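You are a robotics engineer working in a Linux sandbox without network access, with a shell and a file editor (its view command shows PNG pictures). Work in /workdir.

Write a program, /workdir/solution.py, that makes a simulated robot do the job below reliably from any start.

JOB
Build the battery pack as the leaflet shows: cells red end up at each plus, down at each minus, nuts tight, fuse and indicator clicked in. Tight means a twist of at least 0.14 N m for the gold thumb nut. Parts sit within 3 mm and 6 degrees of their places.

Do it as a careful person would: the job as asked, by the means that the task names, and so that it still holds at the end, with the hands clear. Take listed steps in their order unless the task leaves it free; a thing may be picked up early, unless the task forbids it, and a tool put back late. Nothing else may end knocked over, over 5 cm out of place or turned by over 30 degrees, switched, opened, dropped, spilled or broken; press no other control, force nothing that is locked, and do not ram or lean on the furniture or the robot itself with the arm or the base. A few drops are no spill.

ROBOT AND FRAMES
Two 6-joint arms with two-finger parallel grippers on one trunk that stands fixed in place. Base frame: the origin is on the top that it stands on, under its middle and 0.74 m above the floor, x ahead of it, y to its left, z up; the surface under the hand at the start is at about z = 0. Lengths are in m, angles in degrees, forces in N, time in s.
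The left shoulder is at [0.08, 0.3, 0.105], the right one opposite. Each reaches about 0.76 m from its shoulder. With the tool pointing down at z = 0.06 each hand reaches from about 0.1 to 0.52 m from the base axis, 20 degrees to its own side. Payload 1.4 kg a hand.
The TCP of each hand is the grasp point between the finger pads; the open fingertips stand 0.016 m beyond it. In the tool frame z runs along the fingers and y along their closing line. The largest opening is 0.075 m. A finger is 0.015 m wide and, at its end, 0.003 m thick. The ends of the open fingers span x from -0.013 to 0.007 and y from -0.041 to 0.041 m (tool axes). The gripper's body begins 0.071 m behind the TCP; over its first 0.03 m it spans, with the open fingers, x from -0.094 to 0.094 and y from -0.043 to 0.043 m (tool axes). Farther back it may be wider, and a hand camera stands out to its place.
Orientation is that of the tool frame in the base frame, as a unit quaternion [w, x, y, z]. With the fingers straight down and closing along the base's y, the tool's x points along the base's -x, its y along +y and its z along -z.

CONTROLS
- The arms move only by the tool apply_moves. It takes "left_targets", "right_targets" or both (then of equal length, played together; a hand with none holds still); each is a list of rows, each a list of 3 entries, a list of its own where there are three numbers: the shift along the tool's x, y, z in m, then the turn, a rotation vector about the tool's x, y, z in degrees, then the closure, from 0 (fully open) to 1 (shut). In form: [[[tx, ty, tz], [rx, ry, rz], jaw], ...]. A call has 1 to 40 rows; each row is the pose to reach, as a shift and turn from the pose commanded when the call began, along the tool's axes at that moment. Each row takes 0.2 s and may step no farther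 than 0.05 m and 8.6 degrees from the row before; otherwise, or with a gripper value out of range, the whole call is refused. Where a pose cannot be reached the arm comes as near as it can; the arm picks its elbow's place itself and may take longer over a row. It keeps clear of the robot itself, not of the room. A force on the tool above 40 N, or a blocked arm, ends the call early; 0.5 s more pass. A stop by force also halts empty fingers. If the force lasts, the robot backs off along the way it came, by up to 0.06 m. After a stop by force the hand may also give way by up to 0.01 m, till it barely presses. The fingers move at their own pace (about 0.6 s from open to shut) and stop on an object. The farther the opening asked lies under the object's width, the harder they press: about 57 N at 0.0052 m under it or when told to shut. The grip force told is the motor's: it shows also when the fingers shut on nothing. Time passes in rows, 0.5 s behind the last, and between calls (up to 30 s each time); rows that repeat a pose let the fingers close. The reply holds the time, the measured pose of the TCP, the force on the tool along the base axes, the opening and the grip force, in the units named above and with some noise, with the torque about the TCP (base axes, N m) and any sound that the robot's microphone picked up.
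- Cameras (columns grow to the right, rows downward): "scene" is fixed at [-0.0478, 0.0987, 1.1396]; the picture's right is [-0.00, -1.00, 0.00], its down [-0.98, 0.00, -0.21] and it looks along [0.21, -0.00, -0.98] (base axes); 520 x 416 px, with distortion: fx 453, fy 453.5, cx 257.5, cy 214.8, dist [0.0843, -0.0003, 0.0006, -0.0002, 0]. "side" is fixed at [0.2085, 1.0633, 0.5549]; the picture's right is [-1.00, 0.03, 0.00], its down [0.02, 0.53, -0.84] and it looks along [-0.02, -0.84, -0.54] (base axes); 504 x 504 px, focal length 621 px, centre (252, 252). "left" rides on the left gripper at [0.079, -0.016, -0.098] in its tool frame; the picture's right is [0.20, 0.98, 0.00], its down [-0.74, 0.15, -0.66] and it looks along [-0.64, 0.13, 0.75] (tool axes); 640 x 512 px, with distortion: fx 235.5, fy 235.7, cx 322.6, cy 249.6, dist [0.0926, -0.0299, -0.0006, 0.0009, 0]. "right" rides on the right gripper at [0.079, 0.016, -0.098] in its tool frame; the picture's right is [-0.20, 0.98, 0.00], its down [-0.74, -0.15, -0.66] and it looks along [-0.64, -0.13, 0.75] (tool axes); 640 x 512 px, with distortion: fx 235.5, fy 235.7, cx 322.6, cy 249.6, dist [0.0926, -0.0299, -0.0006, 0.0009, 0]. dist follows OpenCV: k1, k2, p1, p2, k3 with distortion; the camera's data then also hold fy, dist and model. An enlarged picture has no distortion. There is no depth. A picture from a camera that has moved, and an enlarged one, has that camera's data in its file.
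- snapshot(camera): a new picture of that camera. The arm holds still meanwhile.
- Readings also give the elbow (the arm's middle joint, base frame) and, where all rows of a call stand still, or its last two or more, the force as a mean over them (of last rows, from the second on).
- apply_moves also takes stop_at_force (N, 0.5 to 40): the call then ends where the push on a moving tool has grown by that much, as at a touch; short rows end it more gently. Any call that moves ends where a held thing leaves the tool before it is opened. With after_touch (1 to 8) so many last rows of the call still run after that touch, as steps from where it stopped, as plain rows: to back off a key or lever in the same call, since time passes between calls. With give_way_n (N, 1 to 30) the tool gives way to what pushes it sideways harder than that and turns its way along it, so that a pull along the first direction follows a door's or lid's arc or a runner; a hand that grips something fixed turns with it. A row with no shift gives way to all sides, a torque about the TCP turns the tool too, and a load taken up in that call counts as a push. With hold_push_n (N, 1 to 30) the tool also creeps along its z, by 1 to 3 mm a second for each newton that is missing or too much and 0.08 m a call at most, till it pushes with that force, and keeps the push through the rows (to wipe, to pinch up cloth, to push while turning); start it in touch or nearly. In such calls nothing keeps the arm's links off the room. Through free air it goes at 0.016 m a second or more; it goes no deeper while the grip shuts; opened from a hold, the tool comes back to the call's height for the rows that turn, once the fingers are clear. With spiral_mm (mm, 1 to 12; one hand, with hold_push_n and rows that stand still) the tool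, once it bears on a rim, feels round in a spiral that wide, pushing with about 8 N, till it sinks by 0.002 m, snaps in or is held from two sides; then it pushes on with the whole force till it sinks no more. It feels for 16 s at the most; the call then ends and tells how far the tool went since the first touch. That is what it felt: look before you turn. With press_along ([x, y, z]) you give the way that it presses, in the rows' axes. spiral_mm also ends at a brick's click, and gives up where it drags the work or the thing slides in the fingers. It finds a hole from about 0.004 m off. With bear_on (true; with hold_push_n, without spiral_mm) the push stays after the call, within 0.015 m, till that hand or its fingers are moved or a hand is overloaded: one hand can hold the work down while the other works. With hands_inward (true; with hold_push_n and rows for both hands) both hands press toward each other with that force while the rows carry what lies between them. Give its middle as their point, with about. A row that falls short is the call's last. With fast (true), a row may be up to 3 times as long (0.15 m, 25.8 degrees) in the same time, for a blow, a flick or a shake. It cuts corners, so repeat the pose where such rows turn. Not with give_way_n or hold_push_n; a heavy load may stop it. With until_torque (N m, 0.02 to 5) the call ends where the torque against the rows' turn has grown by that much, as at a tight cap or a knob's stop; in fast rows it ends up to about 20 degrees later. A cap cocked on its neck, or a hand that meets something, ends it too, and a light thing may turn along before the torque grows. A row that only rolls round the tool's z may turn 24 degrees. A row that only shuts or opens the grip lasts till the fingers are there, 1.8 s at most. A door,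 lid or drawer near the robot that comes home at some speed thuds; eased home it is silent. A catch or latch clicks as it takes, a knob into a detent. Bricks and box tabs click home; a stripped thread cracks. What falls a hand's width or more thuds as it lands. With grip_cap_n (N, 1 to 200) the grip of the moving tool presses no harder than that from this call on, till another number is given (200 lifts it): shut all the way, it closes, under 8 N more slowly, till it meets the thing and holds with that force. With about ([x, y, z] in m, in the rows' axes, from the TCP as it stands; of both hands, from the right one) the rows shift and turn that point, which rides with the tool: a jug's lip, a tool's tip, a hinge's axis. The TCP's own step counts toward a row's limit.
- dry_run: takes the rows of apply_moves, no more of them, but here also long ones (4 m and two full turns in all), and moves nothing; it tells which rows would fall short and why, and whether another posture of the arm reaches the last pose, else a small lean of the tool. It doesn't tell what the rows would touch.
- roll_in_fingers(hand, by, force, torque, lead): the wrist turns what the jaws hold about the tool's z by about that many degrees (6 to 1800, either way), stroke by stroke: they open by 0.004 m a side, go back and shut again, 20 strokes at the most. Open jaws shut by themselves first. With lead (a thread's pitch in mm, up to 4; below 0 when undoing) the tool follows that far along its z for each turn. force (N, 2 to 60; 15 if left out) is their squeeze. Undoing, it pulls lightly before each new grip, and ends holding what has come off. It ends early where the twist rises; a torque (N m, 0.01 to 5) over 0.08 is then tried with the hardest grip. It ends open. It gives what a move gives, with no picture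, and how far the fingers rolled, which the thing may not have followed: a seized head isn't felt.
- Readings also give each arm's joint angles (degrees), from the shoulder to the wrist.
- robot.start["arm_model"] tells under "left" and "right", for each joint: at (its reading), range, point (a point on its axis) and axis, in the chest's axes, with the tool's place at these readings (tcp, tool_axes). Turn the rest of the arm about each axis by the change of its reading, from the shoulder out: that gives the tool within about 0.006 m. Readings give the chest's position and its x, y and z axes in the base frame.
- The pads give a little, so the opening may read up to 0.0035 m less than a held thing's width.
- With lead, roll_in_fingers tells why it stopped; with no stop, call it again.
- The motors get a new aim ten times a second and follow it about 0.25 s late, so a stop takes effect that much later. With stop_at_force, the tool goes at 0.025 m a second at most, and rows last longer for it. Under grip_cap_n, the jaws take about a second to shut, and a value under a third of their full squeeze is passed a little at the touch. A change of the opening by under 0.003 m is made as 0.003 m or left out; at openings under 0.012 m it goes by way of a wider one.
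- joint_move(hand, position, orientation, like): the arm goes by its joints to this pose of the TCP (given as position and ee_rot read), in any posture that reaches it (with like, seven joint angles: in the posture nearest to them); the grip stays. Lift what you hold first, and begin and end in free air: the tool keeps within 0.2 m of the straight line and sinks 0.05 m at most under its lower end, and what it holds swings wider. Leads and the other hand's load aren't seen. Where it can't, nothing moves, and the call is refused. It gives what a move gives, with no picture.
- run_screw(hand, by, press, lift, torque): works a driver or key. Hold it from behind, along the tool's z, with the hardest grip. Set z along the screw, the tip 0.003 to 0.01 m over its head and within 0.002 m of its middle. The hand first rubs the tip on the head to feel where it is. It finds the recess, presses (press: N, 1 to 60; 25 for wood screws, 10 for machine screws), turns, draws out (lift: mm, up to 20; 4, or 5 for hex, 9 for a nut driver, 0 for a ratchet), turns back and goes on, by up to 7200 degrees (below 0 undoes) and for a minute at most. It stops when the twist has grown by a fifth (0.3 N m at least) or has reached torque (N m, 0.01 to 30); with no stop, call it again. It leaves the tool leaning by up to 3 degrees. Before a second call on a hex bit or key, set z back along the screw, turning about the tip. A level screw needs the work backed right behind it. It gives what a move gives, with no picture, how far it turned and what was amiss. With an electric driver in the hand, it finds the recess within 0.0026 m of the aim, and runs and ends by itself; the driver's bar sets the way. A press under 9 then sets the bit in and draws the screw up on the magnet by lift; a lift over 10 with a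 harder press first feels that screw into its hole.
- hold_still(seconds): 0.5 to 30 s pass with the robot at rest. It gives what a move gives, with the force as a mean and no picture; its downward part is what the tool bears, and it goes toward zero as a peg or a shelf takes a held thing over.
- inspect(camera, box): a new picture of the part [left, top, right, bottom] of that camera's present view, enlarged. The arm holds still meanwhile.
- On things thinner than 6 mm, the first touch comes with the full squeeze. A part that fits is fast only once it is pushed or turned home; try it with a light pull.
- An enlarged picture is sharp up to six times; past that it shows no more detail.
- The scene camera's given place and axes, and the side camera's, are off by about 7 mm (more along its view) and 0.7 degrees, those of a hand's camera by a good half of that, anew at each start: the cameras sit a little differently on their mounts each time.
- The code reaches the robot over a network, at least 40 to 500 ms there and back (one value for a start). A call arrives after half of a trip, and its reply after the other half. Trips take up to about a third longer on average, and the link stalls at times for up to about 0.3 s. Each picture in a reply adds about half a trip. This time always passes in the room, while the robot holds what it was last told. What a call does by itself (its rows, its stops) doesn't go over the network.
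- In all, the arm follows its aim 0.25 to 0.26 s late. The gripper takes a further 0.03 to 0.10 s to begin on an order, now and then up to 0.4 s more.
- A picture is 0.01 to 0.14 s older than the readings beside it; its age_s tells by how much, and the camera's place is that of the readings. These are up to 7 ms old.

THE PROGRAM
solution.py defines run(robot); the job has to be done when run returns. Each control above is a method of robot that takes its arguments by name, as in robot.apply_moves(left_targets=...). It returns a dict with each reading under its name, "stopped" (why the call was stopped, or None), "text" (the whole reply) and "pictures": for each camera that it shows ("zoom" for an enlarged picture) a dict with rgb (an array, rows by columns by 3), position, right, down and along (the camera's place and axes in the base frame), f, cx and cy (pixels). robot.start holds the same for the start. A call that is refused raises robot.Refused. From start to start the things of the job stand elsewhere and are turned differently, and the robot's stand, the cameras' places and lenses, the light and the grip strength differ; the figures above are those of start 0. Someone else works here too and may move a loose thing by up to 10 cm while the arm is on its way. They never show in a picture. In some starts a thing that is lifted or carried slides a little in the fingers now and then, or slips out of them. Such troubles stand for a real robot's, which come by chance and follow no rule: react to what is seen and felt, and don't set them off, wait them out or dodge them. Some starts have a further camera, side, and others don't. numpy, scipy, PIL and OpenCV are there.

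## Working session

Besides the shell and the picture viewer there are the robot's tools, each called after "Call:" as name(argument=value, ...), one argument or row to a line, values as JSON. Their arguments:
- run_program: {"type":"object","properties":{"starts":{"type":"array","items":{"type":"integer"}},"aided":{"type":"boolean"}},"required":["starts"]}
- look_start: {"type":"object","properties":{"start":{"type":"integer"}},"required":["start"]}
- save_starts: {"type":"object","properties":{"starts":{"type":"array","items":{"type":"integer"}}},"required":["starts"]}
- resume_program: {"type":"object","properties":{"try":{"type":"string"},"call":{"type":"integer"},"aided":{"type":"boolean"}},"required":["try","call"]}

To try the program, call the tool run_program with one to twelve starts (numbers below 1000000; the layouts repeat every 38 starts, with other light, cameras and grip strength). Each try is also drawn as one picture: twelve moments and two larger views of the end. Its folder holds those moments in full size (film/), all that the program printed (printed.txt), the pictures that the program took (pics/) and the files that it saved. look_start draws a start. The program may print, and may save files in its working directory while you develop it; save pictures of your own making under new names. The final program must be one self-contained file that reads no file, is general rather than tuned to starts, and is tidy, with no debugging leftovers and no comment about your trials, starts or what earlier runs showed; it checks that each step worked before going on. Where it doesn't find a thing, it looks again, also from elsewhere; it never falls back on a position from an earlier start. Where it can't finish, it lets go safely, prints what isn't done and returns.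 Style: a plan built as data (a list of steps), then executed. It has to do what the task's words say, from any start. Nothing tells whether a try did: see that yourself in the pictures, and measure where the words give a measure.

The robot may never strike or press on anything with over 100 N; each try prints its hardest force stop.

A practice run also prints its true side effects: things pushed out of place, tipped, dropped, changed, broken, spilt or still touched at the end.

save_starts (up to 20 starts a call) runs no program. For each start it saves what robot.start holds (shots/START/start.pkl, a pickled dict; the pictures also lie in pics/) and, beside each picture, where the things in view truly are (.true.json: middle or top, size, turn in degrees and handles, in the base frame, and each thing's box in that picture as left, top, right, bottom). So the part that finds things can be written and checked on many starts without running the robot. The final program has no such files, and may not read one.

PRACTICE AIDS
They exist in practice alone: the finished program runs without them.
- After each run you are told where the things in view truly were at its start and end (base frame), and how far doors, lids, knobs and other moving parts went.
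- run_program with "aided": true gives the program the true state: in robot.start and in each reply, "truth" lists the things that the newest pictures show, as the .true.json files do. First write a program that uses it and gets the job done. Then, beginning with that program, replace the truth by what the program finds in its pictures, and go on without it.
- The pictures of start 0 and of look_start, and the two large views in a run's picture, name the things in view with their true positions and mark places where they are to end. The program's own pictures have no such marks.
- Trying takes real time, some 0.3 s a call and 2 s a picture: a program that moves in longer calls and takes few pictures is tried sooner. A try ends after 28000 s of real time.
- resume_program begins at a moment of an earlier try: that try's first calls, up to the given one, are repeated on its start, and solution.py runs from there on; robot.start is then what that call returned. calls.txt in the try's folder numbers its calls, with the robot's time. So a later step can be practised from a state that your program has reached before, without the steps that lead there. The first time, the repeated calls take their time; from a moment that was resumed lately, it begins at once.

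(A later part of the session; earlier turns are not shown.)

```bash
cd /workdir && cat src/g_eyes.py src/d_belief.py; cat dev/tail.py
```

```text
import itertools

from f_bench import *

# ------------------------------------------------------------------ looking

FINEST = 5000.0
GOOD_FIT, SURE_FIT, FINE_FIT = 0.6, 0.7, 0.8
ABOVE_FINGERS = 240
LARGE = 0.05
BOX_CORNERS = np.array(list(itertools.product((-0.5, 0.5), repeat=3)))


def corners_of(things):
    return np.vstack([carry(thing.pose, thing.shape.corners) for thing in things])


def joined(thing, riders):
    """The shape of a thing together with the parts that are fitted to it."""
    return Shape(thing.shape.solids + [Solid(carry(inv(thing.pose) @ rider.pose, solid.corners) / MM, solid.cue)
                                       for rider in riders for solid in rider.shape.solids], thing.shape.marks)


def tempered(fit, shape):
    """A fit with the trust taken out that small errors of the shape and the lens don't allow."""
    ray = carry(fit.T, shape.middle)
    ray_own = fit.T[:3, :3].T @ unit(ray)
    floor = spread_of(0.1, 0.06 + 0.006 / shape.radius)
    floor[:3, :3] += np.outer(ray_own, ray_own) * (np.linalg.norm(ray) * 0.00008 / shape.radius) ** 2
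    A = adjoint(pose(shape.middle))
    keep = np.linalg.inv(np.eye(6) + fit.information @ A @ floor @ A.T)
    information = keep @ fit.information
    return Fit(fit.T, (information + information.T) / 2, keep @ fit.pull, fit.score, fit.count)


class Eyes:
    """Takes pictures and tells the belief what they show."""

    def __init__(self, bench):
        self.bench, self.robot, self.belief = bench, bench.robot, bench.belief
        self.cameras = {arm.side: arm.camera for arm in bench.arms}
        self.lenses = {name: View(picture) for name, picture in self.robot.start["pictures"].items()}
        for name, view in self.lenses.items():
            if name not in self.cameras:
                self.cameras[name] = Body(self.belief, view.told, spread_of((7, 7, 12), 0.7))

    def picture(self, name, box=None):
        if box is None:
            view = View(self.robot.snapshot(camera=name)["pictures"][name])
        else:
            view = View(self.robot.inspect(camera=name, box=box)["pictures"]["zoom"])
        for arm in self.bench.arms:
            if arm.side == name:
                arm.moved_to(arm.chain.solve(view.told @ inv(CAMERA_MOUNTS[name])))
        view.name, view.pose = name, self.cameras[name].pose
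        return view

    def panorama(self, name, tiles=3):
        """All that a camera sees, pieced together from enlarged pictures."""
        size = self.lenses[name].size
        span = size / tiles + 6
        corners = np.array(list(itertools.product(np.linspace(0, 1, tiles), repeat=2))) * (size - 1 - span)
        views = [self.picture(name, [int(v) for v in np.r_[corner, corner + span]]) for corner in corners]
        f = views[len(views) // 2].f[0]
        low = np.min([-view.c / view.f * f for view in views], 0)
        high = np.max([(view.size - view.c) / view.f * f for view in views], 0)
        width, height = (high - low).astype(int)
        total, weight = np.zeros((height, width, 3), np.float32), np.zeros((height, width, 1), np.float32)
        for view in views:
            warp = np.c_[np.diag(f / view.f), -view.c * f / view.f - low]
            share = cv2.distanceTransform(np.pad(np.ones(view.size[::-1] - 2, np.uint8), 1), cv2.DIST_C, 3)
            share = cv2.warpAffine(share, warp, (width, height))[..., None]
            total += cv2.warpAffine(view.rgb, warp, (width, height), borderMode=cv2.BORDER_REPLICATE) * share
            weight += share
        x, y, z, position = views[-1].told[:3].T
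        whole = View({"rgb": np.where(weight > 0, total / np.maximum(weight, 1e-6), 128).astype(np.uint8), "position": position,
                      "right": x, "down": y, "along": z, "f": f, "cx": -low[0], "cy": -low[1]})
        whole.name, whole.pose = name, self.cameras[name].pose
        return whole

    def close_up(self, name, points, margin=0.008):
        """A picture of the part of a camera's view that holds the points."""
        lens = self.lenses[name]
        local = carry(inv(self.cameras[name].pose), points)
        uv = np.clip(lens.pixels(local), 0, lens.size - 1)
        per_metre = lens.f[0] / max(np.median(local[:, 2]), 0.05)
        share = ((np.ptp(uv, axis=0) + 2 * margin * per_metre) / lens.size).max()
        size = lens.size * max(share, per_metre / FINEST, 1 / 6)
        if share > 0.9:
            return self.picture(name)
        corner = np.clip((uv.min(0) + uv.max(0) - size) / 2, 0, lens.size - 1 - size)
        return self.picture(name, [int(v) for v in np.r_[corner, corner + size]])

    def arm_hiders(self, arms, seer=None):
        found = []
        for arm in arms:
            hand = hand_shape(arm.side, arm.opening)
            if arm.side == seer:
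                found.append((Shape(hand.solids[:8]), arm.pose, 0.0015))
            else:
                found += [(hand, arm.pose, 0.0015), (arm.limbs(), pose(), 0.0)]
        return found

    def hiders(self, things, arms, seer=None):
        """What may stand between a camera and things: shapes with their poses and margins."""
        return [(other.shape, other.pose, 0.0012) for other in self.bench.things
                if other not in things and gap(other.pose, things[0].pose)[0] < 0.3] + self.arm_hiders(arms, seer)

    def hiders_for(self, name, things):
        back = inv(self.cameras[name].pose)
        return [(shape, back @ T, grow) for shape, T, grow in self.hiders(things, self.bench.arms, name)]

    def relation(self, view, thing):
        return self.cameras[view.name].frame().inverse() @ thing.frame()

    def fit(self, view, thing, doubt, riders=()):
        frame, shape = self.relation(view, thing), joined(thing, riders)
        return tempered(fit_shape(view, shape, frame.T, self.belief.spread(frame) + doubt,
                                  self.hiders_for(view.name, [thing, *riders])), shape)

    def learn(self, view, thing, fit):
        self.belief.learn(lambda: self.relation(view, thing), fit)
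        view.pose = self.cameras[view.name].pose

    def measure(self, view, thing, doubts):
        """Find a thing in a picture; if it isn't where it was, allow in turn for the doubts about it."""
        best = None
        for k, doubt in enumerate(doubts):
            fit = self.fit(view, thing, doubt)
            if best is None or fit.score > best[0].score + 0.04:
                best = (fit, k)
            if fit.score > FINE_FIT:
                break
        fit, k = best
        if fit.score >= GOOD_FIT and fit.count >= 25:
            for doubt in doubts if fit.score > FINE_FIT else doubts[:k + 1]:
                if self.belief.surprise(self.relation(view, thing), fit) > 4.5:
                    thing.loosen(doubt)
            self.learn(view, thing, fit)
        return fit

    def follow_pack(self, view, little, more):
        """If the pack as a whole has gone by more than a little, learn roughly where to."""
        base, *riders = self.bench.pack()
        near = self.fit(view, base, little, riders)
        if near.score < FINE_FIT:
            far = self.fit(view, base, more, riders)
            if far.count >= 100 and far.score > max(near.score + 0.1, SURE_FIT):
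                base.loosen(more)
                self.learn(view, base, Fit(far.T, far.information / 20, far.pull / 20))

    def check_fingers(self, arm):
        """Find where a hand's camera sits, from the fingers in its picture; True if they were seen well."""
        hand = hand_shape(arm.side, arm.opening)
        view = self.close_up(arm.side, carry(arm.pose, [[0, -0.055, -0.012], [0, 0.055, -0.012], [0, 0, 0.02]]))
        tips = Shape(hand.solids[:4] + [block(-20, 0, -70, -36, 90, 140, "none")])

        def relation():
            return arm.camera.frame().inverse() @ arm.frame()

        fit = fit_shape(view, tips, relation().T, self.belief.spread(relation()))
        if fit.score > SURE_FIT:
            self.belief.learn(relation, tempered(fit, Shape(hand.solids[:2])))
        return fit.score > SURE_FIT

    def vantage(self, arm, things, unlike=()):
        """Readings from which an arm's camera sees things well, and from another side than the places unlike."""
        bench, lens, other = self.bench, self.lenses[arm.side], self.bench.other(arm)
        points = corners_of(things)
        middle = (points.min(0) + points.max(0)) / 2
        q = bench.rng.uniform([-100, -45, 50, 0, 45, -110], [100, 55, 140, 84, 135, 110], (40000, 6))
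        tools = arm.posture(q)[1]
        cameras = tools @ arm.camera.T
        local = spread_over(inv(cameras), middle + np.ptp(points, axis=0) * BOX_CORNERS)
        uv = lens.pixels(local.reshape(-1, 3)).reshape(len(q), -1, 2)
        rays = cameras[:, :3, 3] - middle
        far = np.linalg.norm(rays, axis=1)
        merit = np.log(np.minimum(far, 0.2) / np.maximum(far, 0.2)) - np.abs(q - arm.q).max(1) / 400 - np.abs(rays[:, 2] / far - 0.65)
        for place in unlike:
            merit += np.log(np.minimum(np.linalg.norm(np.cross(rays, unit(place - middle)), axis=1) / far, 0.9))
        useful = ((local[..., 2].min(1) > 0.06) & lens.within(uv, 25).all(1) & (uv[..., 1].max(1) < ABOVE_FINGERS)
                  & (tools[:, 2, 3] > 0.11) & (arm.chain.room(q) > 4))
        order = np.flatnonzero(useful)[np.argsort(-merit[useful])][:240]
        order = order[bench.own_room(arm, q[order], arm.opening) > 0.022] if len(order) else order
        best = (-np.inf, None)
        for k in order[:40]:
            if merit[k] < best[0]:
                break
            shares = []
            for thing in things:
                T = inv(cameras[k]) @ thing.pose
                hiders = [(shape, inv(cameras[k]) @ where, grow) for shape, where, grow in self.hiders([thing], [other])]
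                seen, whole = (len(outlines(lens, thing.shape, T, before, 1.0)[0]) for before in (hiders, ()))
                shares.append(seen / max(whole, 1))
            best = max(best, (merit[k] + 1.5 * np.log(min(shares) + 1e-3), k), key=lambda option: option[0])
        if best[1] is None:
            raise Trouble(f"the {arm.side} hand's camera has no view of the {things[0].kind.name}")
        return q[best[1]]
from c_parts import *

# ------------------------------------------- what is known, and how well

class Frame:
    """A pose, and how each unknown of the belief nudges it."""

    def __init__(self, T, J):
        self.T, self.J = T, J

    def __matmul__(self, other):
        return Frame(self.T @ other.T, adjoint(inv(other.T)) @ self.J + other.J)

    def inverse(self):
        return Frame(inv(self.T), -adjoint(self.T) @ self.J)


class Belief:
    """One Kalman filter over the arms' faults and the poses of cameras and things."""

    def __init__(self):
        self.P = np.zeros((0, 0))
        self.members = []

    def join(self, member, spread):
        first = len(self.P)
        self.P = block_diag(self.P, spread)
        self.members.append(member)
        return slice(first, len(self.P))

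    def spread(self, frame):
        return frame.J @ self.P @ frame.J.T

    def fade(self, place, kept, fresh):
        self.P[place] *= kept
        self.P[:, place] *= kept
        self.P[place, place] += fresh

    def surprise(self, frame, fit):
        """How many standard deviations a fit would drag the belief."""
        S = self.spread(frame)
        y = np.linalg.solve(np.eye(6) + fit.information @ S, fit.pull - fit.information @ offset(fit.T, frame.T))
        return math.sqrt(max(y @ S @ y, 0))

    def learn(self, relation, fit):
        """Take in a fit of the frame that relation() gives."""
        total = np.zeros(len(self.P))
        for _ in range(3):
            frame = relation()
            PJ = self.P @ frame.J.T
            gain = PJ @ np.linalg.inv(np.eye(6) + fit.information @ frame.J @ PJ)
            step = gain @ (fit.pull - fit.information @ (offset(fit.T, frame.T) - frame.J @ total)) - total
            for member in self.members:
                member.correct(step[member.place])
            total += step
        self.P -= gain @ fit.information @ PJ.T
        self.P = (self.P + self.P.T) / 2


class Body:
    """Something with an uncertain pose, on the table or riding on a parent."""

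    def __init__(self, belief, T, spread, parent=None):
        self.belief, self.T, self.parent = belief, T, parent
        self.place = belief.join(self, spread)

    @property
    def pose(self):
        return self.T if self.parent is None else self.parent.pose @ self.T

    def frame(self):
        J = np.zeros((6, len(self.belief.P)))
        J[:, self.place] = np.eye(6)
        return Frame(self.T, J) if self.parent is None else self.parent.frame() @ Frame(self.T, J)

    def correct(self, step):
        self.T = nudge(self.T, step)

    def loosen(self, spread):
        self.belief.fade(self.place, 1.0, spread)

    def reset(self, T, spread, parent=None):
        self.T, self.parent = T, parent
        self.belief.fade(self.place, 0.0, spread)

    def attach(self, parent):
        """Ride on another parent from now on, keeping what is known."""
        own = self.frame() if parent is None else parent.frame().inverse() @ self.frame()
        A = np.eye(len(self.belief.P))
        A[self.place] = own.J
        self.belief.P = A @ self.belief.P @ A.T
        self.T, self.parent = own.T, parent


class Thing(Body):
    """A thing on the bench; step is the step of the plan by which it was fitted, bound_for the one whose seat it was last over."""

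    def __init__(self, belief, kind, T, spread, parent=None):
        super().__init__(belief, T, spread, parent)
        self.kind, self.shape = kind, kind.shape
        self.step, self.bound_for, self.examined = None, None, False


class Linkage:
    """Where an arm's tool truly is, for what its motors read."""

    MOUNT, ZERO, SAG, PLAY, TIP, SLACK = (slice(k, k + 6) for k in range(0, 36, 6))
    SLACK_SPREAD = spread_of(0.35, 0.1)
    PLAY_WIDTH = 0.16

    def __init__(self, belief, chain):
        self.belief, self.chain = belief, chain
        self.faults = np.zeros(36)
        self.faults[self.SAG] = [0, 0.02, 0.02, 0.4, 0.4, 0.2]
        self.faults[self.PLAY][0] = 0.15
        joints = np.r_[2, 1.5, 2, 2.5, 2, 2, 0, 0.06, 0.08, 0.4, 0.4, 0.4, 0.08, 0.04, 0.04, 0.06, 0.08, 0.1]
        self.place = belief.join(self, block_diag(spread_of((12, 12, 8), 1.0), np.diag(joints ** 2),
                                                  spread_of(2.0, 0.4), self.SLACK_SPREAD))
        self.q, self.lag = None, np.zeros(6)

    def correct(self, step):
        self.faults += step

    def moved_to(self, q):
        """Follow a new reading: the gears' play trails the motion, and what no fault explains changes with it."""
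        if self.q is not None:
            self.lag = np.clip(self.lag + (q - self.q) / self.PLAY_WIDTH, -1, 1)
            way = np.abs(q - self.q).max()
            kept = math.exp(-way / 40 - min(way, 0.3) / 6)
            self.faults[self.SLACK] *= kept
            self.belief.fade(slice(self.place.stop - 6, self.place.stop), kept, (1 - kept ** 2) * self.SLACK_SPREAD)
        self.q = q

    def ends(self, faults):
        """The true poses of the arm's foot and of the tool on its flange."""
        def step(v):
            return pose(v[..., :3], Rotation.from_rotvec(v[..., 3:]).as_matrix())

        foot = pose(self.chain.foot)
        return foot @ step(faults[..., self.MOUNT]) @ inv(foot), step(faults[..., self.TIP] + faults[..., self.SLACK])

    def bend(self, q, faults, lag):
        return faults[..., self.ZERO] + faults[..., self.SAG] * self.chain.loads(q) - faults[..., self.PLAY] * lag

    def posture(self, q, faults=None):
        """The true joint places and tool pose for readings."""
        faults = self.faults if faults is None else faults
        mount, tip = self.ends(faults)
        joints, T = self.chain.links(q + self.bend(q, faults, self.lag))
        return joints @ np.swapaxes(mount[..., :3, :3], -1, -2) + mount[..., None, :3, 3], mount @ T @ tip

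    def readings_for(self, T):
        """The readings at which the tool is truly at the poses T."""
        mount, tip = self.ends(self.faults)
        true = self.chain.solve(inv(mount) @ T @ inv(tip))
        q = true - self.bend(true - self.faults[self.ZERO], self.faults, self.lag)
        q = true - self.bend(q, self.faults, self.lag)
        lag = np.where(np.abs(q - self.q) > 0.04, np.sign(q - self.q), self.lag)
        return q + self.faults[self.PLAY] * (lag - self.lag)

    @property
    def pose(self):
        return self.posture(self.q)[1]

    def frame(self):
        T = self.pose
        D = inv(T) @ self.posture(self.q, self.faults + 1e-6 * np.eye(36))[1]
        J = np.zeros((6, len(self.belief.P)))
        J[:, self.place] = np.c_[D[:, :3, 3], D[:, 2, 1], D[:, 0, 2], D[:, 1, 0]].T / 1e-6
        return Frame(T, J)
# ---- development logging (not part of the final program)
import pickle,time,sys,traceback,builtins
np.set_printoptions(precision=2,suppress=True,linewidth=200)
_log=open('log.txt','w'); _R=[None]; _T0=time.time()
def log(*a): builtins.print('c%d t%.0f'%((_R[0].n,_R[0].t) if _R[0] else (0,0)),*a,file=_log,flush=True)
def print(*a):
    log('>>>',*a)
    if not str(a[0]).startswith('done'): builtins.print(*a)
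KINDS=[BASE,CELL,SPACER,BRIDGE,NUT,FUSE,INDICATOR,LEAFLET,TRAY,HOLDER,REST]
class Count:
    def __init__(s,robot,n=0): s._r=robot; s.n=n; s.start=robot.start; s.Refused=robot.Refused; s.t=0
    def __getattr__(s,k):
        f=getattr(s._r,k)
        def g(**a):
            r=f(**a); s.n+=1; s.t=r.get('t',s.t)
            odd={} if k=='dry_run' else {k:v for k,v in r.items() if not k.startswith(('left_','right_','chest','t','pictures','left joints','right joints','stopped','zoom')) and 'times; it' not in k and 'so far' not in k}
            if odd or r.get('stopped'): log('   !!',k,odd,r.get('stopped'))
            return r
        return g
def save(obj,robot,path):
    class P(pickle.Pickler):
        def persistent_id(_,o):
            if o is robot: return 'robot'
            for i,k in enumerate(KINDS):
                if o is k: return ('k',i)
                if o is k.shape: return ('s',i)
            if isinstance(o,type) and globals().get(o.__name__) is o: return ('c',o.__name__)
    P(open(path,'wb')).dump((obj,robot.n))
def load(path,robot):
    class P(pickle.Unpickler):
        def persistent_load(_,p): return robot if p=='robot' else globals()[p[1]] if p[0]=='c' else KINDS[p[1]] if p[0]=='k' else KINDS[p[1]].shape
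    obj,robot.n=P(open(path,'rb')).load(); return obj
def _draw(view,shape,T,others,im,col=(0,255,0)):
    if im is None: im=np.ascontiguousarray(view.rgb[:,:,::-1])
    p=outlines(view,shape,T,others,spacing=6)[0]
    if len(p):
      for u,v in view.pixels(carry(T,p)): cv2.circle(im,(int(round(u*8)),int(round(v*8))),6,col,-1,cv2.LINE_AA,3)
    return im
_look=Hands.look
_quiet=False
def look(s,arm,things,points=None,*more):
    if _quiet: return _look(s,arm,things,points,*more)
    e=s.eyes; side=arm.side; m=e.measure; out=[]; st={}
    def measure(v,th,d):
        before=inv(e.cameras[side].pose)@th.pose; f=m(v,th,d); now=inv(e.cameras[side].pose)@th.pose; st['v']=v; st[th]=f
        c=th.shape.middle; dd=(carry(now,c)-carry(before,c))*1000
        if th in things[:2] or th is things[-1] or f.count>=25 and (th.kind is BRIDGE or f.score<.6): out.append('%s %.2f/%d d%.1f a%.1f'%(th.kind.name[:3],f.score,f.count,np.linalg.norm(dd),gap(now,before)[1]))
        return f
    e.measure=measure
    try: r=_look(s,arm,things,points,*more)
    finally: del e.measure
    im=None; n=s.bench.robot.n
    for th in things: im=_draw(st['v'],th.shape,inv(e.cameras[side].pose)@th.pose,e.hiders_for(side,[th]),im)
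    cv2.imwrite('v%04d.jpg'%n,im); log('    look',side[0],'; '.join(out))
    return r
Hands.look=look
_efit=Eyes.fit
def efit(s,view,thing,extra,riders=()):
    fit=_efit(s,view,thing,extra,riders); frame=s.relation(view,thing)
    if riders and fit.score<.65: log('      pack %.2f/%d off %.1f'%(fit.score,fit.count,gap(frame.T,fit.T)[0]*1000))
    if fit.count>=25 and fit.score<0.6 and not riders:
        v=copy.copy(view); v.smooth=None; v.rgb=cv2.imencode('.png',view.rgb)[1]; v.arms=v.spots=None
        hid=[([x.corners for x in sh.solids],T,g) for sh,T,g in s.hiders_for(view.name,[thing])]
        pickle.dump((v.__dict__,thing.kind.name,frame.T,s.belief.spread(frame)+extra,hid,fit.score),open('m%04d_%s.pkl'%(s.robot.n,thing.kind.name[:3]),'wb'))
    return fit
Eyes.fit=efit
def _name(h):
    T=h.grip.T; return '%s%+d@%d'%(h.arm.side[0].upper(),round(math.degrees(math.atan2(-T[0,2]-T[1,2],-T[2,2]))),(T@[0,0,.012,1])[0 if h.grip.width==.03 else 2]*1000)
_chain=Planner.chain
def chain(s,*a):
    t=time.time(); c=_chain(s,*a); log('  plan',s.kind.name,s.thing.pose[:3,3]*1000,_name(c[0])+''.join(('~' if g.in_air else '_')+_name(t) for g,t in zip(c[1:-1:2],c[2::2])),'%.1f %.0fs'%(s.total,time.time()-t)); return c
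Planner.chain=chain
Seating.note=lambda s,tag,h,x: log('   ',tag,'%.1f %.2f'%(h*1000,x*1000),'F',s.arm.force)
Screwing.note=lambda s,a,tw: log('    stroke %d h %.2f'%(a,s.height()*1000),np.array(tw),s.arm.side[0],'yaw %.1f'%math.degrees(math.atan2(s.nut.parent.pose[1,0],s.nut.parent.pose[0,0])),s.tight,'push',s.push,'tilt %.0f'%angle(s.grasp[:3,2],-Z))
_lap=Screwing.look_at_pack
def lap(s):
    global _quiet
    _quiet=True
    try: _lap(s)
    finally: _quiet=False
Screwing.look_at_pack=lap
def _fnote(s,kind,clue,found):
    if found: log('  find',kind.name,clue[0],found[0].view.name,' '.join('%.2f@%.2f,%.2f'%(x.merit,*(x.view.pose@x.fit.T)[:2,3]) for x in found[:4]))
Finder.note=_fnote
_search=Finder.search
def search(s,views):
    new=_search(s,views); v=views[-1]; v.pose=s.eyes.cameras[v.name].pose; im=np.ascontiguousarray(v.rgb[:,:,::-1])
    for th in s.bench.things: im=_draw(v,th.shape,inv(v.pose)@th.pose,s.hiders(v,th),im)
    cv2.imwrite('f%04d.jpg'%s.bench.robot.n,im); log('  found',[t.kind.name for t in new],'missing',[k.name for k in s.missing()]); return new
Finder.search=search
_balk=Arm.balks_at
def balk(s,aims):
    r=_balk(s,aims)
    if r: log('   !! balk',s.side,len(r),r[0],s.chain.tool(r[0])[:3,3]*1000)
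    return r
Arm.balks_at=balk
_cf=Eyes.check_fingers
def cf(s,arm):
    r=_cf(s,arm); log('    fingers',arm.side,r,offset(CAMERA_MOUNTS[arm.side],arm.camera.T)*([1000]*3+[57.3]*3)); return r
Eyes.check_fingers=cf
_grasp=Hands.grasp
def grasp(s,hold,thing,*a):
    _grasp(s,hold,thing,*a); log('    gripped w %.1f F %.0f'%(hold.arm.width*1000,hold.arm.reply[hold.arm.side+'_grip_force']))
Hands.grasp=grasp
_carry=Job.carry_out
def carry_out(s,step):
    k=[x.text for x in make_plan()].index(step.text); log('STEP',k,step.text,'real %.0f'%(time.time()-_T0))
    if s.mapped: save(s,s.robot,'s%d_%d.pkl'%(k,s.robot.n))
    _carry(s,step)
Job.carry_out=carry_out
_run=run
def run(robot):
    robot=_R[0]=Count(robot)
    try: _run(robot)
    except Exception: log(traceback.format_exc()); raise
    log('END real %.0f'%(time.time()-_T0)); builtins.print('END calls',robot.n,'t',robot.t,'real %.0f'%(time.time()-_T0))
def resume(path,first,last=99):
    def go(robot):
        robot=_R[0]=Count(robot); job=load(path,robot); job.bench.clutter=job.bench.clutter
        try:
            for step in make_plan()[first:last]: job.carry_out(step); log('>>> done',step.text)
            job.clear_hands()
        except Exception: log(traceback.format_exc()); raise
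    return go
```

```bash
cd /workdir && cat src/k_seat.py
```

```text
from j_work import *

# ------------------------------------------- seating, pressing and screwing

PITCH = 0.001
RISING_TWIST, TIGHT_TWIST = 0.11, 0.2
TURNED_ALONG = 2
RUNNING_GRIP, STEADYING_PUSH = 15, 10
NEARLY_DOWN, DOWN_AT_MOST = 0.0015, 0.0024


def clicked(reply):
    return any(word in str(reply.get("heard")) for word in ("snap", "click"))


class Seating:
    """One part on its way into its seat."""

    def __init__(self, hands, step, thing, arm):
        self.hands, self.bench, self.step, self.thing, self.arm = hands, hands.bench, step, thing, arm
        self.on = self.bench.all_of(step.on)[0]
        self.seat = step.seat
        self.seer, self.clicked = arm, False
        corners = thing.shape.corners
        self.bottom = corners[(corners @ step.seat[2, :3]).argsort()[:24]]

    def tool(self, height):
        return raised(self.on.pose @ self.seat, height) @ inv(self.thing.T)

    def height(self):
        return (inv(self.on.pose) @ self.thing.pose)[2, 3] - self.seat[2, 3]

    def astray(self, wander=np.zeros(3)):
        """How far the part's foot is to the side of its way in."""
        miss = carry(self.thing.pose, self.bottom) - carry(self.on.pose @ self.seat, self.bottom) - wander
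        return np.linalg.norm(miss[:, :2], axis=1).max()

    def doubt(self):
        """How unsure it is where the part's foot is, seen from above."""
        frame = self.on.frame().inverse() @ self.thing.frame()
        A = frame.T[:2, :3] @ adjoint(pose(-self.bottom.mean(0)))[:3]
        return math.sqrt(np.linalg.eigvalsh(A @ self.bench.belief.spread(frame) @ A.T)[-1])

    def look(self, arm, wide=False, untouched=False):
        """Measure the part and the pack in one picture."""
        pack = [thing for thing in self.bench.pack() if thing is not self.thing]
        points = corners_of([self.thing])
        points = corners_of(pack + [self.thing]) if wide else box_round(np.vstack([points, points - self.height() * Z]), 0.025)
        part, *found = self.hands.look(arm, [self.thing] + pack, points, [self.thing] * untouched)
        large = [state for thing, state in zip(pack, found) if thing.shape.radius > LARGE]
        if wide and large[0] == MISSING and SEEN not in large:
            self.bench.lose(pack[0])
            raise Trouble("the base is not where it was")
        return part

    def look_from_aside(self):
        """Find the other hand's camera a place from which it sees the part."""
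        other, places = self.bench.other(self.arm), [self.arm.camera.pose[:3, 3]]
        while self.seer is self.arm and len(places) < 3 and self.hands.visit(other, [self.thing, self.on], places):
            places.append(other.camera.pose[:3, 3])
            self.look(other, wide=True, untouched=True)
            if self.look(other, untouched=True) == SEEN or len(places) == 3:
                self.seer = other

    def line_up(self, twin):
        """Bring the part over its seat, and measure both."""
        arm, clear = self.arm, self.step.clear
        self.seat = self.step.seat @ twin
        self.hands.park(self.bench.other(arm))
        self.hands.go(arm, self.tool(clear))
        self.thing.bound_for = self.step
        self.hands.check_held(arm)
        self.look(arm, wide=True)
        if self.thing.shape.radius > LARGE:
            arm.glide(self.tool(clear + 0.004) @ pose((0, 0.035 * np.sign(arm.camera.T[1, 3]), 0)), 0.01)
            self.look(arm, wide=True)
        if arm.chain.room(arm.readings_for(np.array([self.tool(clear), self.tool(0)]))).min() < 0.3:
            raise Moved(f"the {self.thing.kind.name} has shifted in the fingers")
        arm.glide(self.tool(clear), 0.006)
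        arm.settle(self.tool(clear), carry(self.thing.T, self.bottom), within=0.001, tries=3)

    def enter(self, wander):
        """Creep down to the seat's mouth and on, steering sideways; True if the part goes in."""
        arm, mouth = self.arm, self.step.mouth
        aim = self.height()
        for _ in range(16):
            above = self.height() - mouth
            if above < -0.002 or aim < mouth - 0.008:
                break
            aim -= 0.0006 if 0.0005 < above < 0.004 and self.astray(wander) > self.step.play else 0.003
            arm.steer(shifted(self.tool(self.height()), wander), shifted(self.tool(aim), wander))
            self.note("creep", self.height(), self.astray())
        return self.height() < mouth - 0.0015

    def lower(self):
        """Let the part down as far as it goes freely."""
        step = self.step
        for beyond in (0.004, 0.009):
            if self.height() > step.let_go + 0.001:
                self.arm.glide(self.tool(step.let_go - beyond), 0.003)
                self.note("down", self.height(), self.astray())

    def lean_on(self, force):
        self.arm.bear_down(self.tool(self.height() - 0.001), self.thing.T[:3, 3], force)
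        self.clicked = clicked(self.arm.reply)

    def goes_in(self, wander):
        """Try the seat once. A push fit that has found the mouth needs a firm push to show it."""
        step = self.step
        push_fit, inside = step.action == "click_in", step.let_go + step.spare
        if self.enter(wander):
            self.lower()
        elif push_fit:
            self.lean_on(5)
        self.look(self.seer)
        self.note("seen", self.height(), self.astray())
        if push_fit and inside <= self.height() < step.mouth - 0.0003:
            self.lean_on(13)
            self.look(self.seer)
            self.note("firm", self.height(), self.astray())
        return self.clicked or self.height() < inside

    def insert(self, twin):
        """Line the held part up and lower it in; on a miss, lift it, look again and try a little aside."""
        arm, step = self.arm, self.step
        self.line_up(twin)
        over, wander = min(step.mouth + 0.008, step.clear), np.zeros(3)
        try:
            for attempt in range(8):
                arm.glide(self.tool(over), 0.005)
                arm.settle(self.tool(over), carry(self.thing.T, self.bottom), within=0.0008, tries=2)
                self.hands.check_grip(arm)
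                self.look(arm)
                self.note("doubt", self.height(), self.doubt())
                if attempt >= 2 or self.doubt() > step.play / 2:
                    self.look_from_aside()
                if self.goes_in(wander):
                    return
                wander = np.r_[self.bench.rng.normal(0, 0.0002 * attempt, 2), 0]
            raise Trouble(f"the {self.thing.kind.name} does not go in")
        except Trouble:
            if arm.held:
                arm.glide(raised(arm.pose, step.clear - self.height()), 0.005)
            raise

    def press(self, tool, point, forces):
        """Press harder and harder till the click is heard; tool(sunk) is the tool's pose for the part so far down."""
        arm, start, extra = self.arm, self.arm.pose[2, 3], 0.0
        arm.trim = np.zeros(6)
        for force in forces:
            sunk = start - arm.pose[2, 3]
            try:
                arm.bear_down(tool(sunk + 0.001), point, force + extra)
            except Trouble:
                return
            finally:
                self.clicked = clicked(arm.reply)
            extra = float(np.clip(extra + 0.6 * (force - arm.force[2]), -4, 4))
            self.note("press", start - arm.pose[2, 3], force / 1000)
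            if self.clicked or start - arm.pose[2, 3] > 0.009:
                break
        arm.bear_down(tool(start - arm.pose[2, 3]), point, 0)

    def press_held(self):
        height = self.height()
        if not self.clicked:
            self.press(lambda sunk: self.tool(height - sunk), self.thing.T[:3, 3], (6, 10, 13, 16, 19, 22))

    def press_on_top(self):
        """Press the part home with the shut fingertips."""
        bench, thing = self.bench, self.thing
        options = []
        for arm, yaw, tilt in itertools.product(bench.arms, range(0, 360, 45), (0, 15, -15, 30, -30, 45, -45)):
            tip = np.array([1.0 if tilt == 0 else 6.5 if tilt < 0 else -4.5, 0, 16.4]) * MM
            tool = thing.pose @ pose((0, 0, thing.shape.corners[:, 2].max()), rot(Z, yaw) @ rot(Y, tilt) @ DOWN) @ pose(-tip)
            q = arm.readings_for(np.array([raised(tool, -0.005), raised(tool, 0.02)]))
            if arm.chain.room(q).min() > JOINT_ROOM:
                pressing = q[:1] + arm.lean(q[0], tip, 24)
                cost = strain(arm.chain.room(q).min()) + crowding(bench.room(arm, q, 0, bench.obstacles([thing])).min())
                cost += 8 * (min(arm.chain.room(pressing)[0], bench.self_room(arm, pressing, hand_skin(arm.side, 0)[0])[0]) < 0)
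                options.append((cost + abs(tilt) / 15, arm, inv(thing.pose) @ tool, tip))
        cost, arm, touch, tip = min(options, key=lambda option: option[0], default=(np.inf,) * 4)
        if np.isinf(cost):
            raise Trouble(f"no hand can press on the {thing.kind.name}")
        self.arm = self.seer = arm
        self.hands.park(bench.other(arm))
        self.hands.go(arm, raised(thing.pose @ touch, 0.02), 0.03)
        self.look(arm)
        arm.set_jaws(0)
        tool = thing.pose @ touch
        arm.glide(raised(tool, 0.005), 0.004)
        arm.settle(raised(tool, 0.005), [tip], within=0.0008, tries=3)
        arm.glide(raised(tool, -0.002), 0.002)
        height = arm.pose[2, 3] - tool[2, 3]
        self.press(lambda sunk: raised(tool, height - sunk), tip, (6, 12, 16, 20, 24, 28))
        arm.glide(raised(arm.pose, 0.025), 0.006)
        arm.set_jaws(0.04)
        self.expect(0 if self.clicked else self.height())

    def expect(self, height):
        aside = 0.15 if self.thing.kind is NUT else 0.4
        spread = spread_of((aside, aside, 0.5 if self.clicked else 1.0), (0.4, 0.4, 0.01 if self.thing.kind.round else 0.3))
        self.thing.reset(raised(self.seat, height), spread, self.on)
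        self.thing.step = self.step

    def leave(self, height=0.0):
        """Let the part go and rise clear of it."""
        self.hands.release(self.arm, self.on)
        self.expect(height)
        self.arm.glide(raised(self.arm.pose, 0.028), 0.006)

    def confirm(self):
        """Make sure that the part is to be seen at its seat."""
        found = self.look(self.seer)
        for arm in (self.arm, self.bench.other(self.arm)):
            if found != SEEN and self.hands.visit(arm, [self.thing]):
                found = self.look(arm)
        if found == MISSING:
            self.bench.lose(self.thing)
            raise Trouble(f"the {self.thing.kind.name} is not in its seat")
        self.note("home", self.height(), self.astray())


class Screwing:
    """Turns a nut on its stud, stroke by stroke."""

    def __init__(self, hands, nut):
        self.hands, self.bench, self.nut = hands, hands.bench, nut
        self.arm = self.grasp = self.first = self.last = None
        self.twists, self.tight, self.push = [], False, 0

    def height(self):
        return self.nut.T[2, 3] - self.nut.step.seat[2, 3]

    def sweep(self, arm, grasp):
        """The angles between which an arm can turn the nut with a grasp, the greater first."""
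        angles = np.arange(-360, 360, 6.0)
        q = arm.readings_for(raised(self.nut.pose @ spin(Z, angles) @ grasp, np.array([0, 0.025])[:, None, None]))
        free = (arm.chain.room(q).min(0) > 3) & np.r_[True, np.abs(np.diff(q[0], axis=0)).max(1) < 30]
        if free.any():
            free[free] = self.bench.room(arm, q[0][free], 36, self.bench.obstacles([self.nut])) > 0.0005
        labels, count = ndimage.label(free)
        runs = [angles[labels == k + 1] for k in range(count)]
        return [(run[-1], run[0]) for run in runs]

    def turn(self, start, end, rise, step=16, push=0, **options):
        """Swing the tool round the stud, so far above the grasp; gives the angle reached, less if the fingers slip off."""
        angles = np.linspace(start, end, math.ceil(abs(end - start) / step) + 1)[1:]
        try:
            self.arm.follow([self.arm.aim_for(self.tool(a, rise), push) for a in angles], **options)
        except Slipped:
            return min(np.linspace(start, end, 60)[:-1], key=lambda a: gap(self.tool(a, rise), self.arm.pose)[1])
        return end

    def tool(self, turned_to, rise):
        return raised(self.nut.pose @ spin(Z, turned_to) @ self.grasp, rise)

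    def catch_thread(self, arm, grasp):
        """With the grip that set the nut on, turn it back a little and then on."""
        self.arm, self.grasp = arm, grasp
        for first, last in self.sweep(arm, grasp):
            if last <= 0 <= first:
                arm.trim = np.zeros(6)
                if self.turn(0, first, -0.004, fast=True) == first:
                    self.turn(first, last, -0.004, fast=True)

    def come_to(self):
        """Choose the hand and the grasp with the longest stroke, and set the open fingers round the nut."""
        options = [((first - last) * (1 - 0.12 * grip.cost), arm, grip.T, first, last) for arm in self.bench.arms
                   for grip in NUT.grips if grip.T[2, 2] < -0.6 for first, last in self.sweep(arm, grip.T)]
        merit, self.arm, self.grasp, self.first, self.last = max(options, key=lambda option: option[0], default=(0,) * 5)
        if merit < 20:
            raise Trouble("no hand can turn the nut")
        self.hands.park(self.bench.other(self.arm))
        self.hands.go(self.arm, self.tool(self.first, 0.025), 0.036)
        found = self.look(0.04)
        if SEEN not in found[1:]:
            self.bench.lose(self.nut.parent)
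            raise Trouble("the pack is not where it was")
        self.arm.glide(self.tool(self.first, 0.016), 0.005)
        if self.look(0.01)[-1] == found[-1] == MISSING:
            self.bench.lose(self.nut)
            raise Trouble("the nut is not on its stud")
        self.arm.glide(self.tool(self.first, 0.002), 0.005)

    def look(self, margin):
        things = [self.nut.parent] + self.bench.all_of(BRIDGE) + [self.nut]
        return self.hands.look(self.arm, things, box_round(corners_of([self.nut]), margin))

    def look_at_pack(self):
        """Look while allowing that the pack has turned along."""
        A = adjoint(self.nut.T)
        self.nut.parent.loosen(A @ spread_of((1, 1, 0.01), (0.01, 0.01, 1.5)) @ A.T)
        self.hands.look(self.arm, [self.nut.parent] + self.bench.all_of(BRIDGE), box_round(corners_of([self.nut]), 0.02))

    def wrench(self, end):
        """Turn on by steps, shorter as the twist rises, till the nut is tight; gives the angle reached.

        A pack that turns along is pushed down from then on, and proves the nut tight only if it turns even so."""
        arm, twists, start = self.arm, self.twists, self.nut.parent.pose
        at = to = self.first
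        dragged = False
        while at == to > end and not (self.tight or dragged):
            to = max(at - (4 if max(twists[-3:], default=RISING_TWIST) >= RISING_TWIST else 12), end)
            at = self.turn(at, to, 0.002 if self.push else -0.003, 8, self.push)
            twists.append(arm.torque @ arm.pose[:3, 2] / arm.pose[2, 2])
            self.look_at_pack()
            dragged = gap(start, self.nut.parent.pose)[1] > TURNED_ALONG
            self.tight = (len(twists) >= 9 and min(twists[-5::2]) > TIGHT_TWIST
                          or dragged and self.push > 0 and max(twists[-3:]) > TIGHT_TWIST)
        if self.push:
            arm.glide(self.tool(at, 0))
        if dragged:
            self.push = STEADYING_PUSH
        return at

    def stroke(self, most, tighten):
        """Grip, turn by so many degrees at most, let go and swing back, looking from both ends."""
        arm, end = self.arm, max(self.last, self.first - most)
        arm.settle(self.tool(self.first, 0.002 if self.push else 0), within=0.001, tries=2)
        arm.set_jaws(0, grip_cap_n=200 if tighten else RUNNING_GRIP)
        if abs(arm.width - NUT.grips[0].width) > 0.004:
            raise Trouble(f"the fingers shut to {in_mm(arm.width)} mm on the nut")
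        arm.trim = np.zeros(6)
        at = self.wrench(end) if tighten else self.turn(self.first, end, -0.003, fast=True)
        arm.set_jaws(0.036)
        self.nut.T = raised(self.nut.T, -PITCH * (self.first - at) / 360)
        self.nut.loosen(spread_of((0.02, 0.02, 0.15), (0.05, 0.05, 0.01)))
        self.look(0.02 if tighten else 0.008)
        self.turn(at, self.first, 0.002, 22, fast=True)
        self.look(0.02 if tighten else 0.008)
        self.note(self.first - at, self.twists)

    def run_down(self):
        """Turn the nut lightly till it is nearly down, or sinks no more."""
        self.come_to()
        heights, span = [self.height()], math.ceil(600 / (self.first - self.last))
        while heights[-1] > NEARLY_DOWN + 0.0002 and not (len(heights) > span and heights[-1 - span] - heights[-1] < 0.0003):
            self.stroke((heights[-1] - NEARLY_DOWN) / PITCH * 360, tighten=False)
            heights.append(self.height())
        self.rise()
        if heights[-1] > DOWN_AT_MOST:
            raise Trouble("the nut does not run down")

    def tighten(self):
        """Give the nut up to two thirds of a turn with the full grip; True if it has come tight and is down."""
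        self.come_to()
        self.twists, self.tight = [], False
        for done in np.arange(0, 200, self.first - self.last):
            if not self.tight:
                self.stroke(240 - done, tighten=True)
        self.rise()
        return self.tight and self.height() < DOWN_AT_MOST

    def rise(self):
        self.arm.glide(raised(self.arm.pose, 0.025), 0.006)

    def note(self, *_):
        pass


Seating.note = Screwing.note
```

```bash
cd /workdir && for s in 40 58 50; do echo "=== $s"; awk '/STEP 11/{f=1} f' runs/048_start$s/log.txt | grep -v -e ' find ' -e creep -e ' pack ' | cut -c1-170 | head -42; done
```

```text
=== 40
c1231 t1207 STEP 11 fuse clicked in real 1895
c1234 t1209   found ['fuse'] missing []
c1234 t1209   plan fuse [218.94 314.23   3.97] L+112@13~R-40@18 12.2 2s
c1237 t1215     look l fus 0.95/121 d1.2 a0.5
c1239 t1216     look l fus 0.95/123 d0.3 a0.2
c1242 t1220     gripped w 24.6 F 54
c1244 t1221     look l fus 0.98/86 d0.4 a0.2
c1244 t1221   plan fuse [219.33 315.1   34.05] L+112@13~R-40@18 10.8 1s
c1247 t1227     look l fus 1.00/85 d0.2 a0.4
c1250 t1232     look r fus 0.83/67 d22.2 a5.4
c1250 t1232 >>> fuse clicked in: the fuse lies a little elsewhere
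c1253 t1235 >>> fuse clicked in: no way was found to bring the fuse to its seat
c1256 t1247 >>> fuse clicked in: no way was found to bring the fuse to its seat
c1259 t1258 >>> fuse clicked in: no way was found to bring the fuse to its seat
c1262 t1270 >>> fuse clicked in: no way was found to bring the fuse to its seat
c1265 t1282 >>> fuse clicked in: no way was found to bring the fuse to its seat
c1268 t1293 >>> fuse clicked in: no way was found to bring the fuse to its seat
c1271 t1304 >>> fuse clicked in: no way was found to bring the fuse to its seat
c1271 t1304 >>> gave up: no way was found to bring the fuse to its seat
c1271 t1304 >>> not done: fuse clicked in; indicator clicked in
c1274 t1315 >>> the hands could not be cleared: there is no place to put the fuse down
c1274 t1315 END real 2032
=== 58
c1226 t1606 STEP 11 fuse clicked in real 2438
c1229 t1608   found ['fuse'] missing []
c1229 t1608   plan fuse [235.87 260.12   4.15] L+100@14~R-40@18 11.4 3s
c1232 t1616     look l fus 0.92/121 d1.9 a0.4
c1235 t1618     look l fus 0.94/121 d0.3 a0.1
c1240 t1625     gripped w 24.8 F 52
c1242 t1628     look l fus 0.98/76 d1.2 a0.3
c1242 t1628   plan fuse [235.73 261.73  35.58] L+100@15~R-40@18 11.9 2s
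c1245 t1636     look l fus 0.61/73 d0.1 a0.5
c1249 t1643     look r fus 0.82/95 d1.7 a0.5
c1252 t1646     look r fus 0.96/85 d0.3 a0.2
c1256 t1658 >>> fuse clicked in: the fingers shut to 32 mm on the fuse
c1259 t1662   plan fuse [352.92 102.07 129.17] L+100@15~R-40@18 11.1 4s
c1265 t1674     look l fus 0.99/75 d1.4 a2.2
c1269 t1680     look r fus 0.94/83 d0.9 a1.7
c1273 t1684     look r fus 0.98/87 d0.3 a0.4
c1280 t1699 >>> fuse clicked in: the fingers shut to 33 mm on the fuse
c1283 t1703   plan fuse [ 380.12 -125.03  174.25] L+100@15~R-47@18 11.5 5s
c1289 t1714     look l fus 1.00/74 d0.4 a1.4
c1293 t1722     look r fus 0.99/81 d1.1 a1.0
c1296 t1725     look r fus 1.00/83 d0.2 a0.1
c1301 t1738 >>> fuse clicked in: the fingers shut to 32 mm on the fuse
c1304 t1742   plan fuse [406.19 -76.14 190.94] L+100@15~R-40@18 11.1 4s
c1310 t1755     look l fus 1.00/74 d0.5 a0.9
c1313 t1760     look r fus 0.96/82 d1.7 a1.3
c1316 t1763     look r fus 0.80/87 d0.5 a0.2
c1321 t1776 >>> fuse clicked in: the fingers shut to 32 mm on the fuse
c1324 t1780   plan fuse [202.54   5.93 135.95] L+100@15~R-40@18 10.7 2s
c1329 t1789     look l fus 1.00/73 d0.7 a1.5
c1332 t1795     look r fus 0.82/90 d0.6 a1.1
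c1335 t1798     look r fus 0.81/92 d0.4 a0.1
c1339 t1810 >>> fuse clicked in: the fingers shut to 32 mm on the fuse
c1342 t1814   plan fuse [191.56 107.53 112.34] L+100@15~R-40@18 10.5 2s
c1347 t1823     look l fus 0.69/79 d1.9 a1.5
c1350 t1829     look r fus 0.81/85 d1.5 a1.4
c1353 t1832     look r fus 0.89/88 d0.3 a0.2
c1357 t1844 >>> fuse clicked in: the fingers shut to 32 mm on the fuse
c1360 t1848   plan fuse [274.53 101.11 111.39] L+100@15~R-40@18 11.0 2s
c1365 t1857     look l fus 1.00/74 d0.4 a1.1
c1368 t1863     look r fus 0.99/82 d1.3 a0.9
c1372 t1867     look r fus 0.99/84 d0.7 a0.3
c1379 t1882 >>> fuse clicked in: the fingers shut to 32 mm on the fuse
=== 50
c1165 t1493 STEP 11 fuse clicked in real 2261
c1172 t1508   found [] missing ['fuse']
c1172 t1508 >>> fuse clicked in: the fuse is not where it was
c1188 t1521   found ['fuse'] missing []
c1192 t1532   found ['fuse'] missing []
c1192 t1532   plan fuse [215.57 125.62   4.57] R-90@15_R-70@16 9.6 2s
c1199 t1549     look r fus 0.97/126 d0.8 a0.9
c1202 t1552     look r fus 0.97/123 d0.7 a0.3
c1207 t1559     gripped w 25.0 F 58
c1209 t1561     look r fus 0.93/79 d0.4 a0.3
c1209 t1561   plan fuse [215.28 126.54  39.91] R+90@15_R-70@16 11.0 1s
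c1212 t1565     look r fus 0.96/79 d0.1 a0.1
c1218 t1574     look r fus 0.94/125 d0.8 a0.4
c1218 t1574   plan fuse [ 162.01 -159.26    4.1 ] R-62@17 2.5 0s
c1221 t1577     look r fus 0.95/125 d1.2 a0.1
c1224 t1580     look r fus 0.95/125 d0.4 a0.1
c1226 t1583     gripped w 25.0 F 58
c1228 t1585     look r fus 0.95/86 d0.7 a0.1
c1228 t1585   plan fuse [ 161.96 -161.23   33.95] R+62@17 1.6 0s
c1231 t1590     look r fus 0.86/87 d0.1 a0.3
c1232 t1590     look r fus 0.95/40 d0.1 a0.2; bas 0.88/375 d0.7 a0.1; bri 0.95/182 d0.1 a0.0; nut 1.00/25 d0.1 a0.0
c1239 t1598     look r fus 0.84/70 d0.1 a0.1; bas 0.92/34 d0.2 a0.0; bri 0.93/262 d0.2 a0.1; nut 0.82/45 d0.2 a0.0
c1239 t1598     doubt 15.3 0.52 F [0.3 0.2 1.2]
c1243 t1607     look l fus 0.93/38 d0.6 a0.3; bas 0.62/404 d0.8 a0.3; bri 0.91/213 d0.5 a0.2; nut 0.83/54 d0.1 a0.1
c1244 t1607     look l fus 0.91/73 d0.2 a0.6; bas 0.83/80 d0.2 a0.1; bri 0.89/327 d0.2 a0.1; nut 0.79/73 d0.2 a0.2
c1258 t1626     look l fus 0.90/63 d1.4 a0.2; bas 0.59/101 d0.0 a0.0; bri 0.88/289 d0.1 a0.1; nut 0.80/77 d0.1 a0.1
c1258 t1626     seen 5.1 0.93 F [ 0.3 -0.3  4.1]
c1259 t1630     press 0.2 6.00 F [-0.7 -1.4  6.8]
c1260 t1633     press 4.4 10.00 F [ 0.5 -0.6  9.5]
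c1261 t1636    !! apply_moves {} stopped in row 9 (right hand): the arm was blocked; the commanded pose is now the measured one
c1262 t1637    !! apply_moves {'heard': 'thud'} None
c1264 t1639     look l fus 0.02/91 d0.0 a0.0; bas 0.69/112 d0.1 a0.0; bri 0.88/290 d0.1 a0.1; nut 0.81/76 d0.1 a0.1
c1268 t1646     look r fus 0.01/84 d0.0 a0.0; bas 0.88/241 d1.0 a0.1; bri 0.91/241 d0.2 a0.1; nut 0.73/70 d0.5 a0.2
c1271 t1649     look l fus 0.01/87 d0.0 a0.0; bas 0.67/134 d1.1 a0.2; bri 0.98/271 d0.4 a0.1; nut 0.81/108 d0.5 a0.2
c1271 t1649 >>> fuse clicked in: the fuse is not in its seat
c1280 t1663     look l bas 0.85/246 d0.3 a0.1; bri 0.98/261 d0.4 a0.1; fus 0.00/45 d0.0 a0.0
c1291 t1669   found ['fuse'] missing []
c1295 t1680   found ['fuse'] missing []
c1295 t1680   plan fuse [ 414.43 -111.19    4.06] R+80@15_R-62@17 11.7 2s
c1298 t1687     look r fus 0.00/0 d0.0 a0.0
c1298 t1687 >>> fuse clicked in: the fuse is not where it was
c1313 t1698   found ['fuse'] missing []
```

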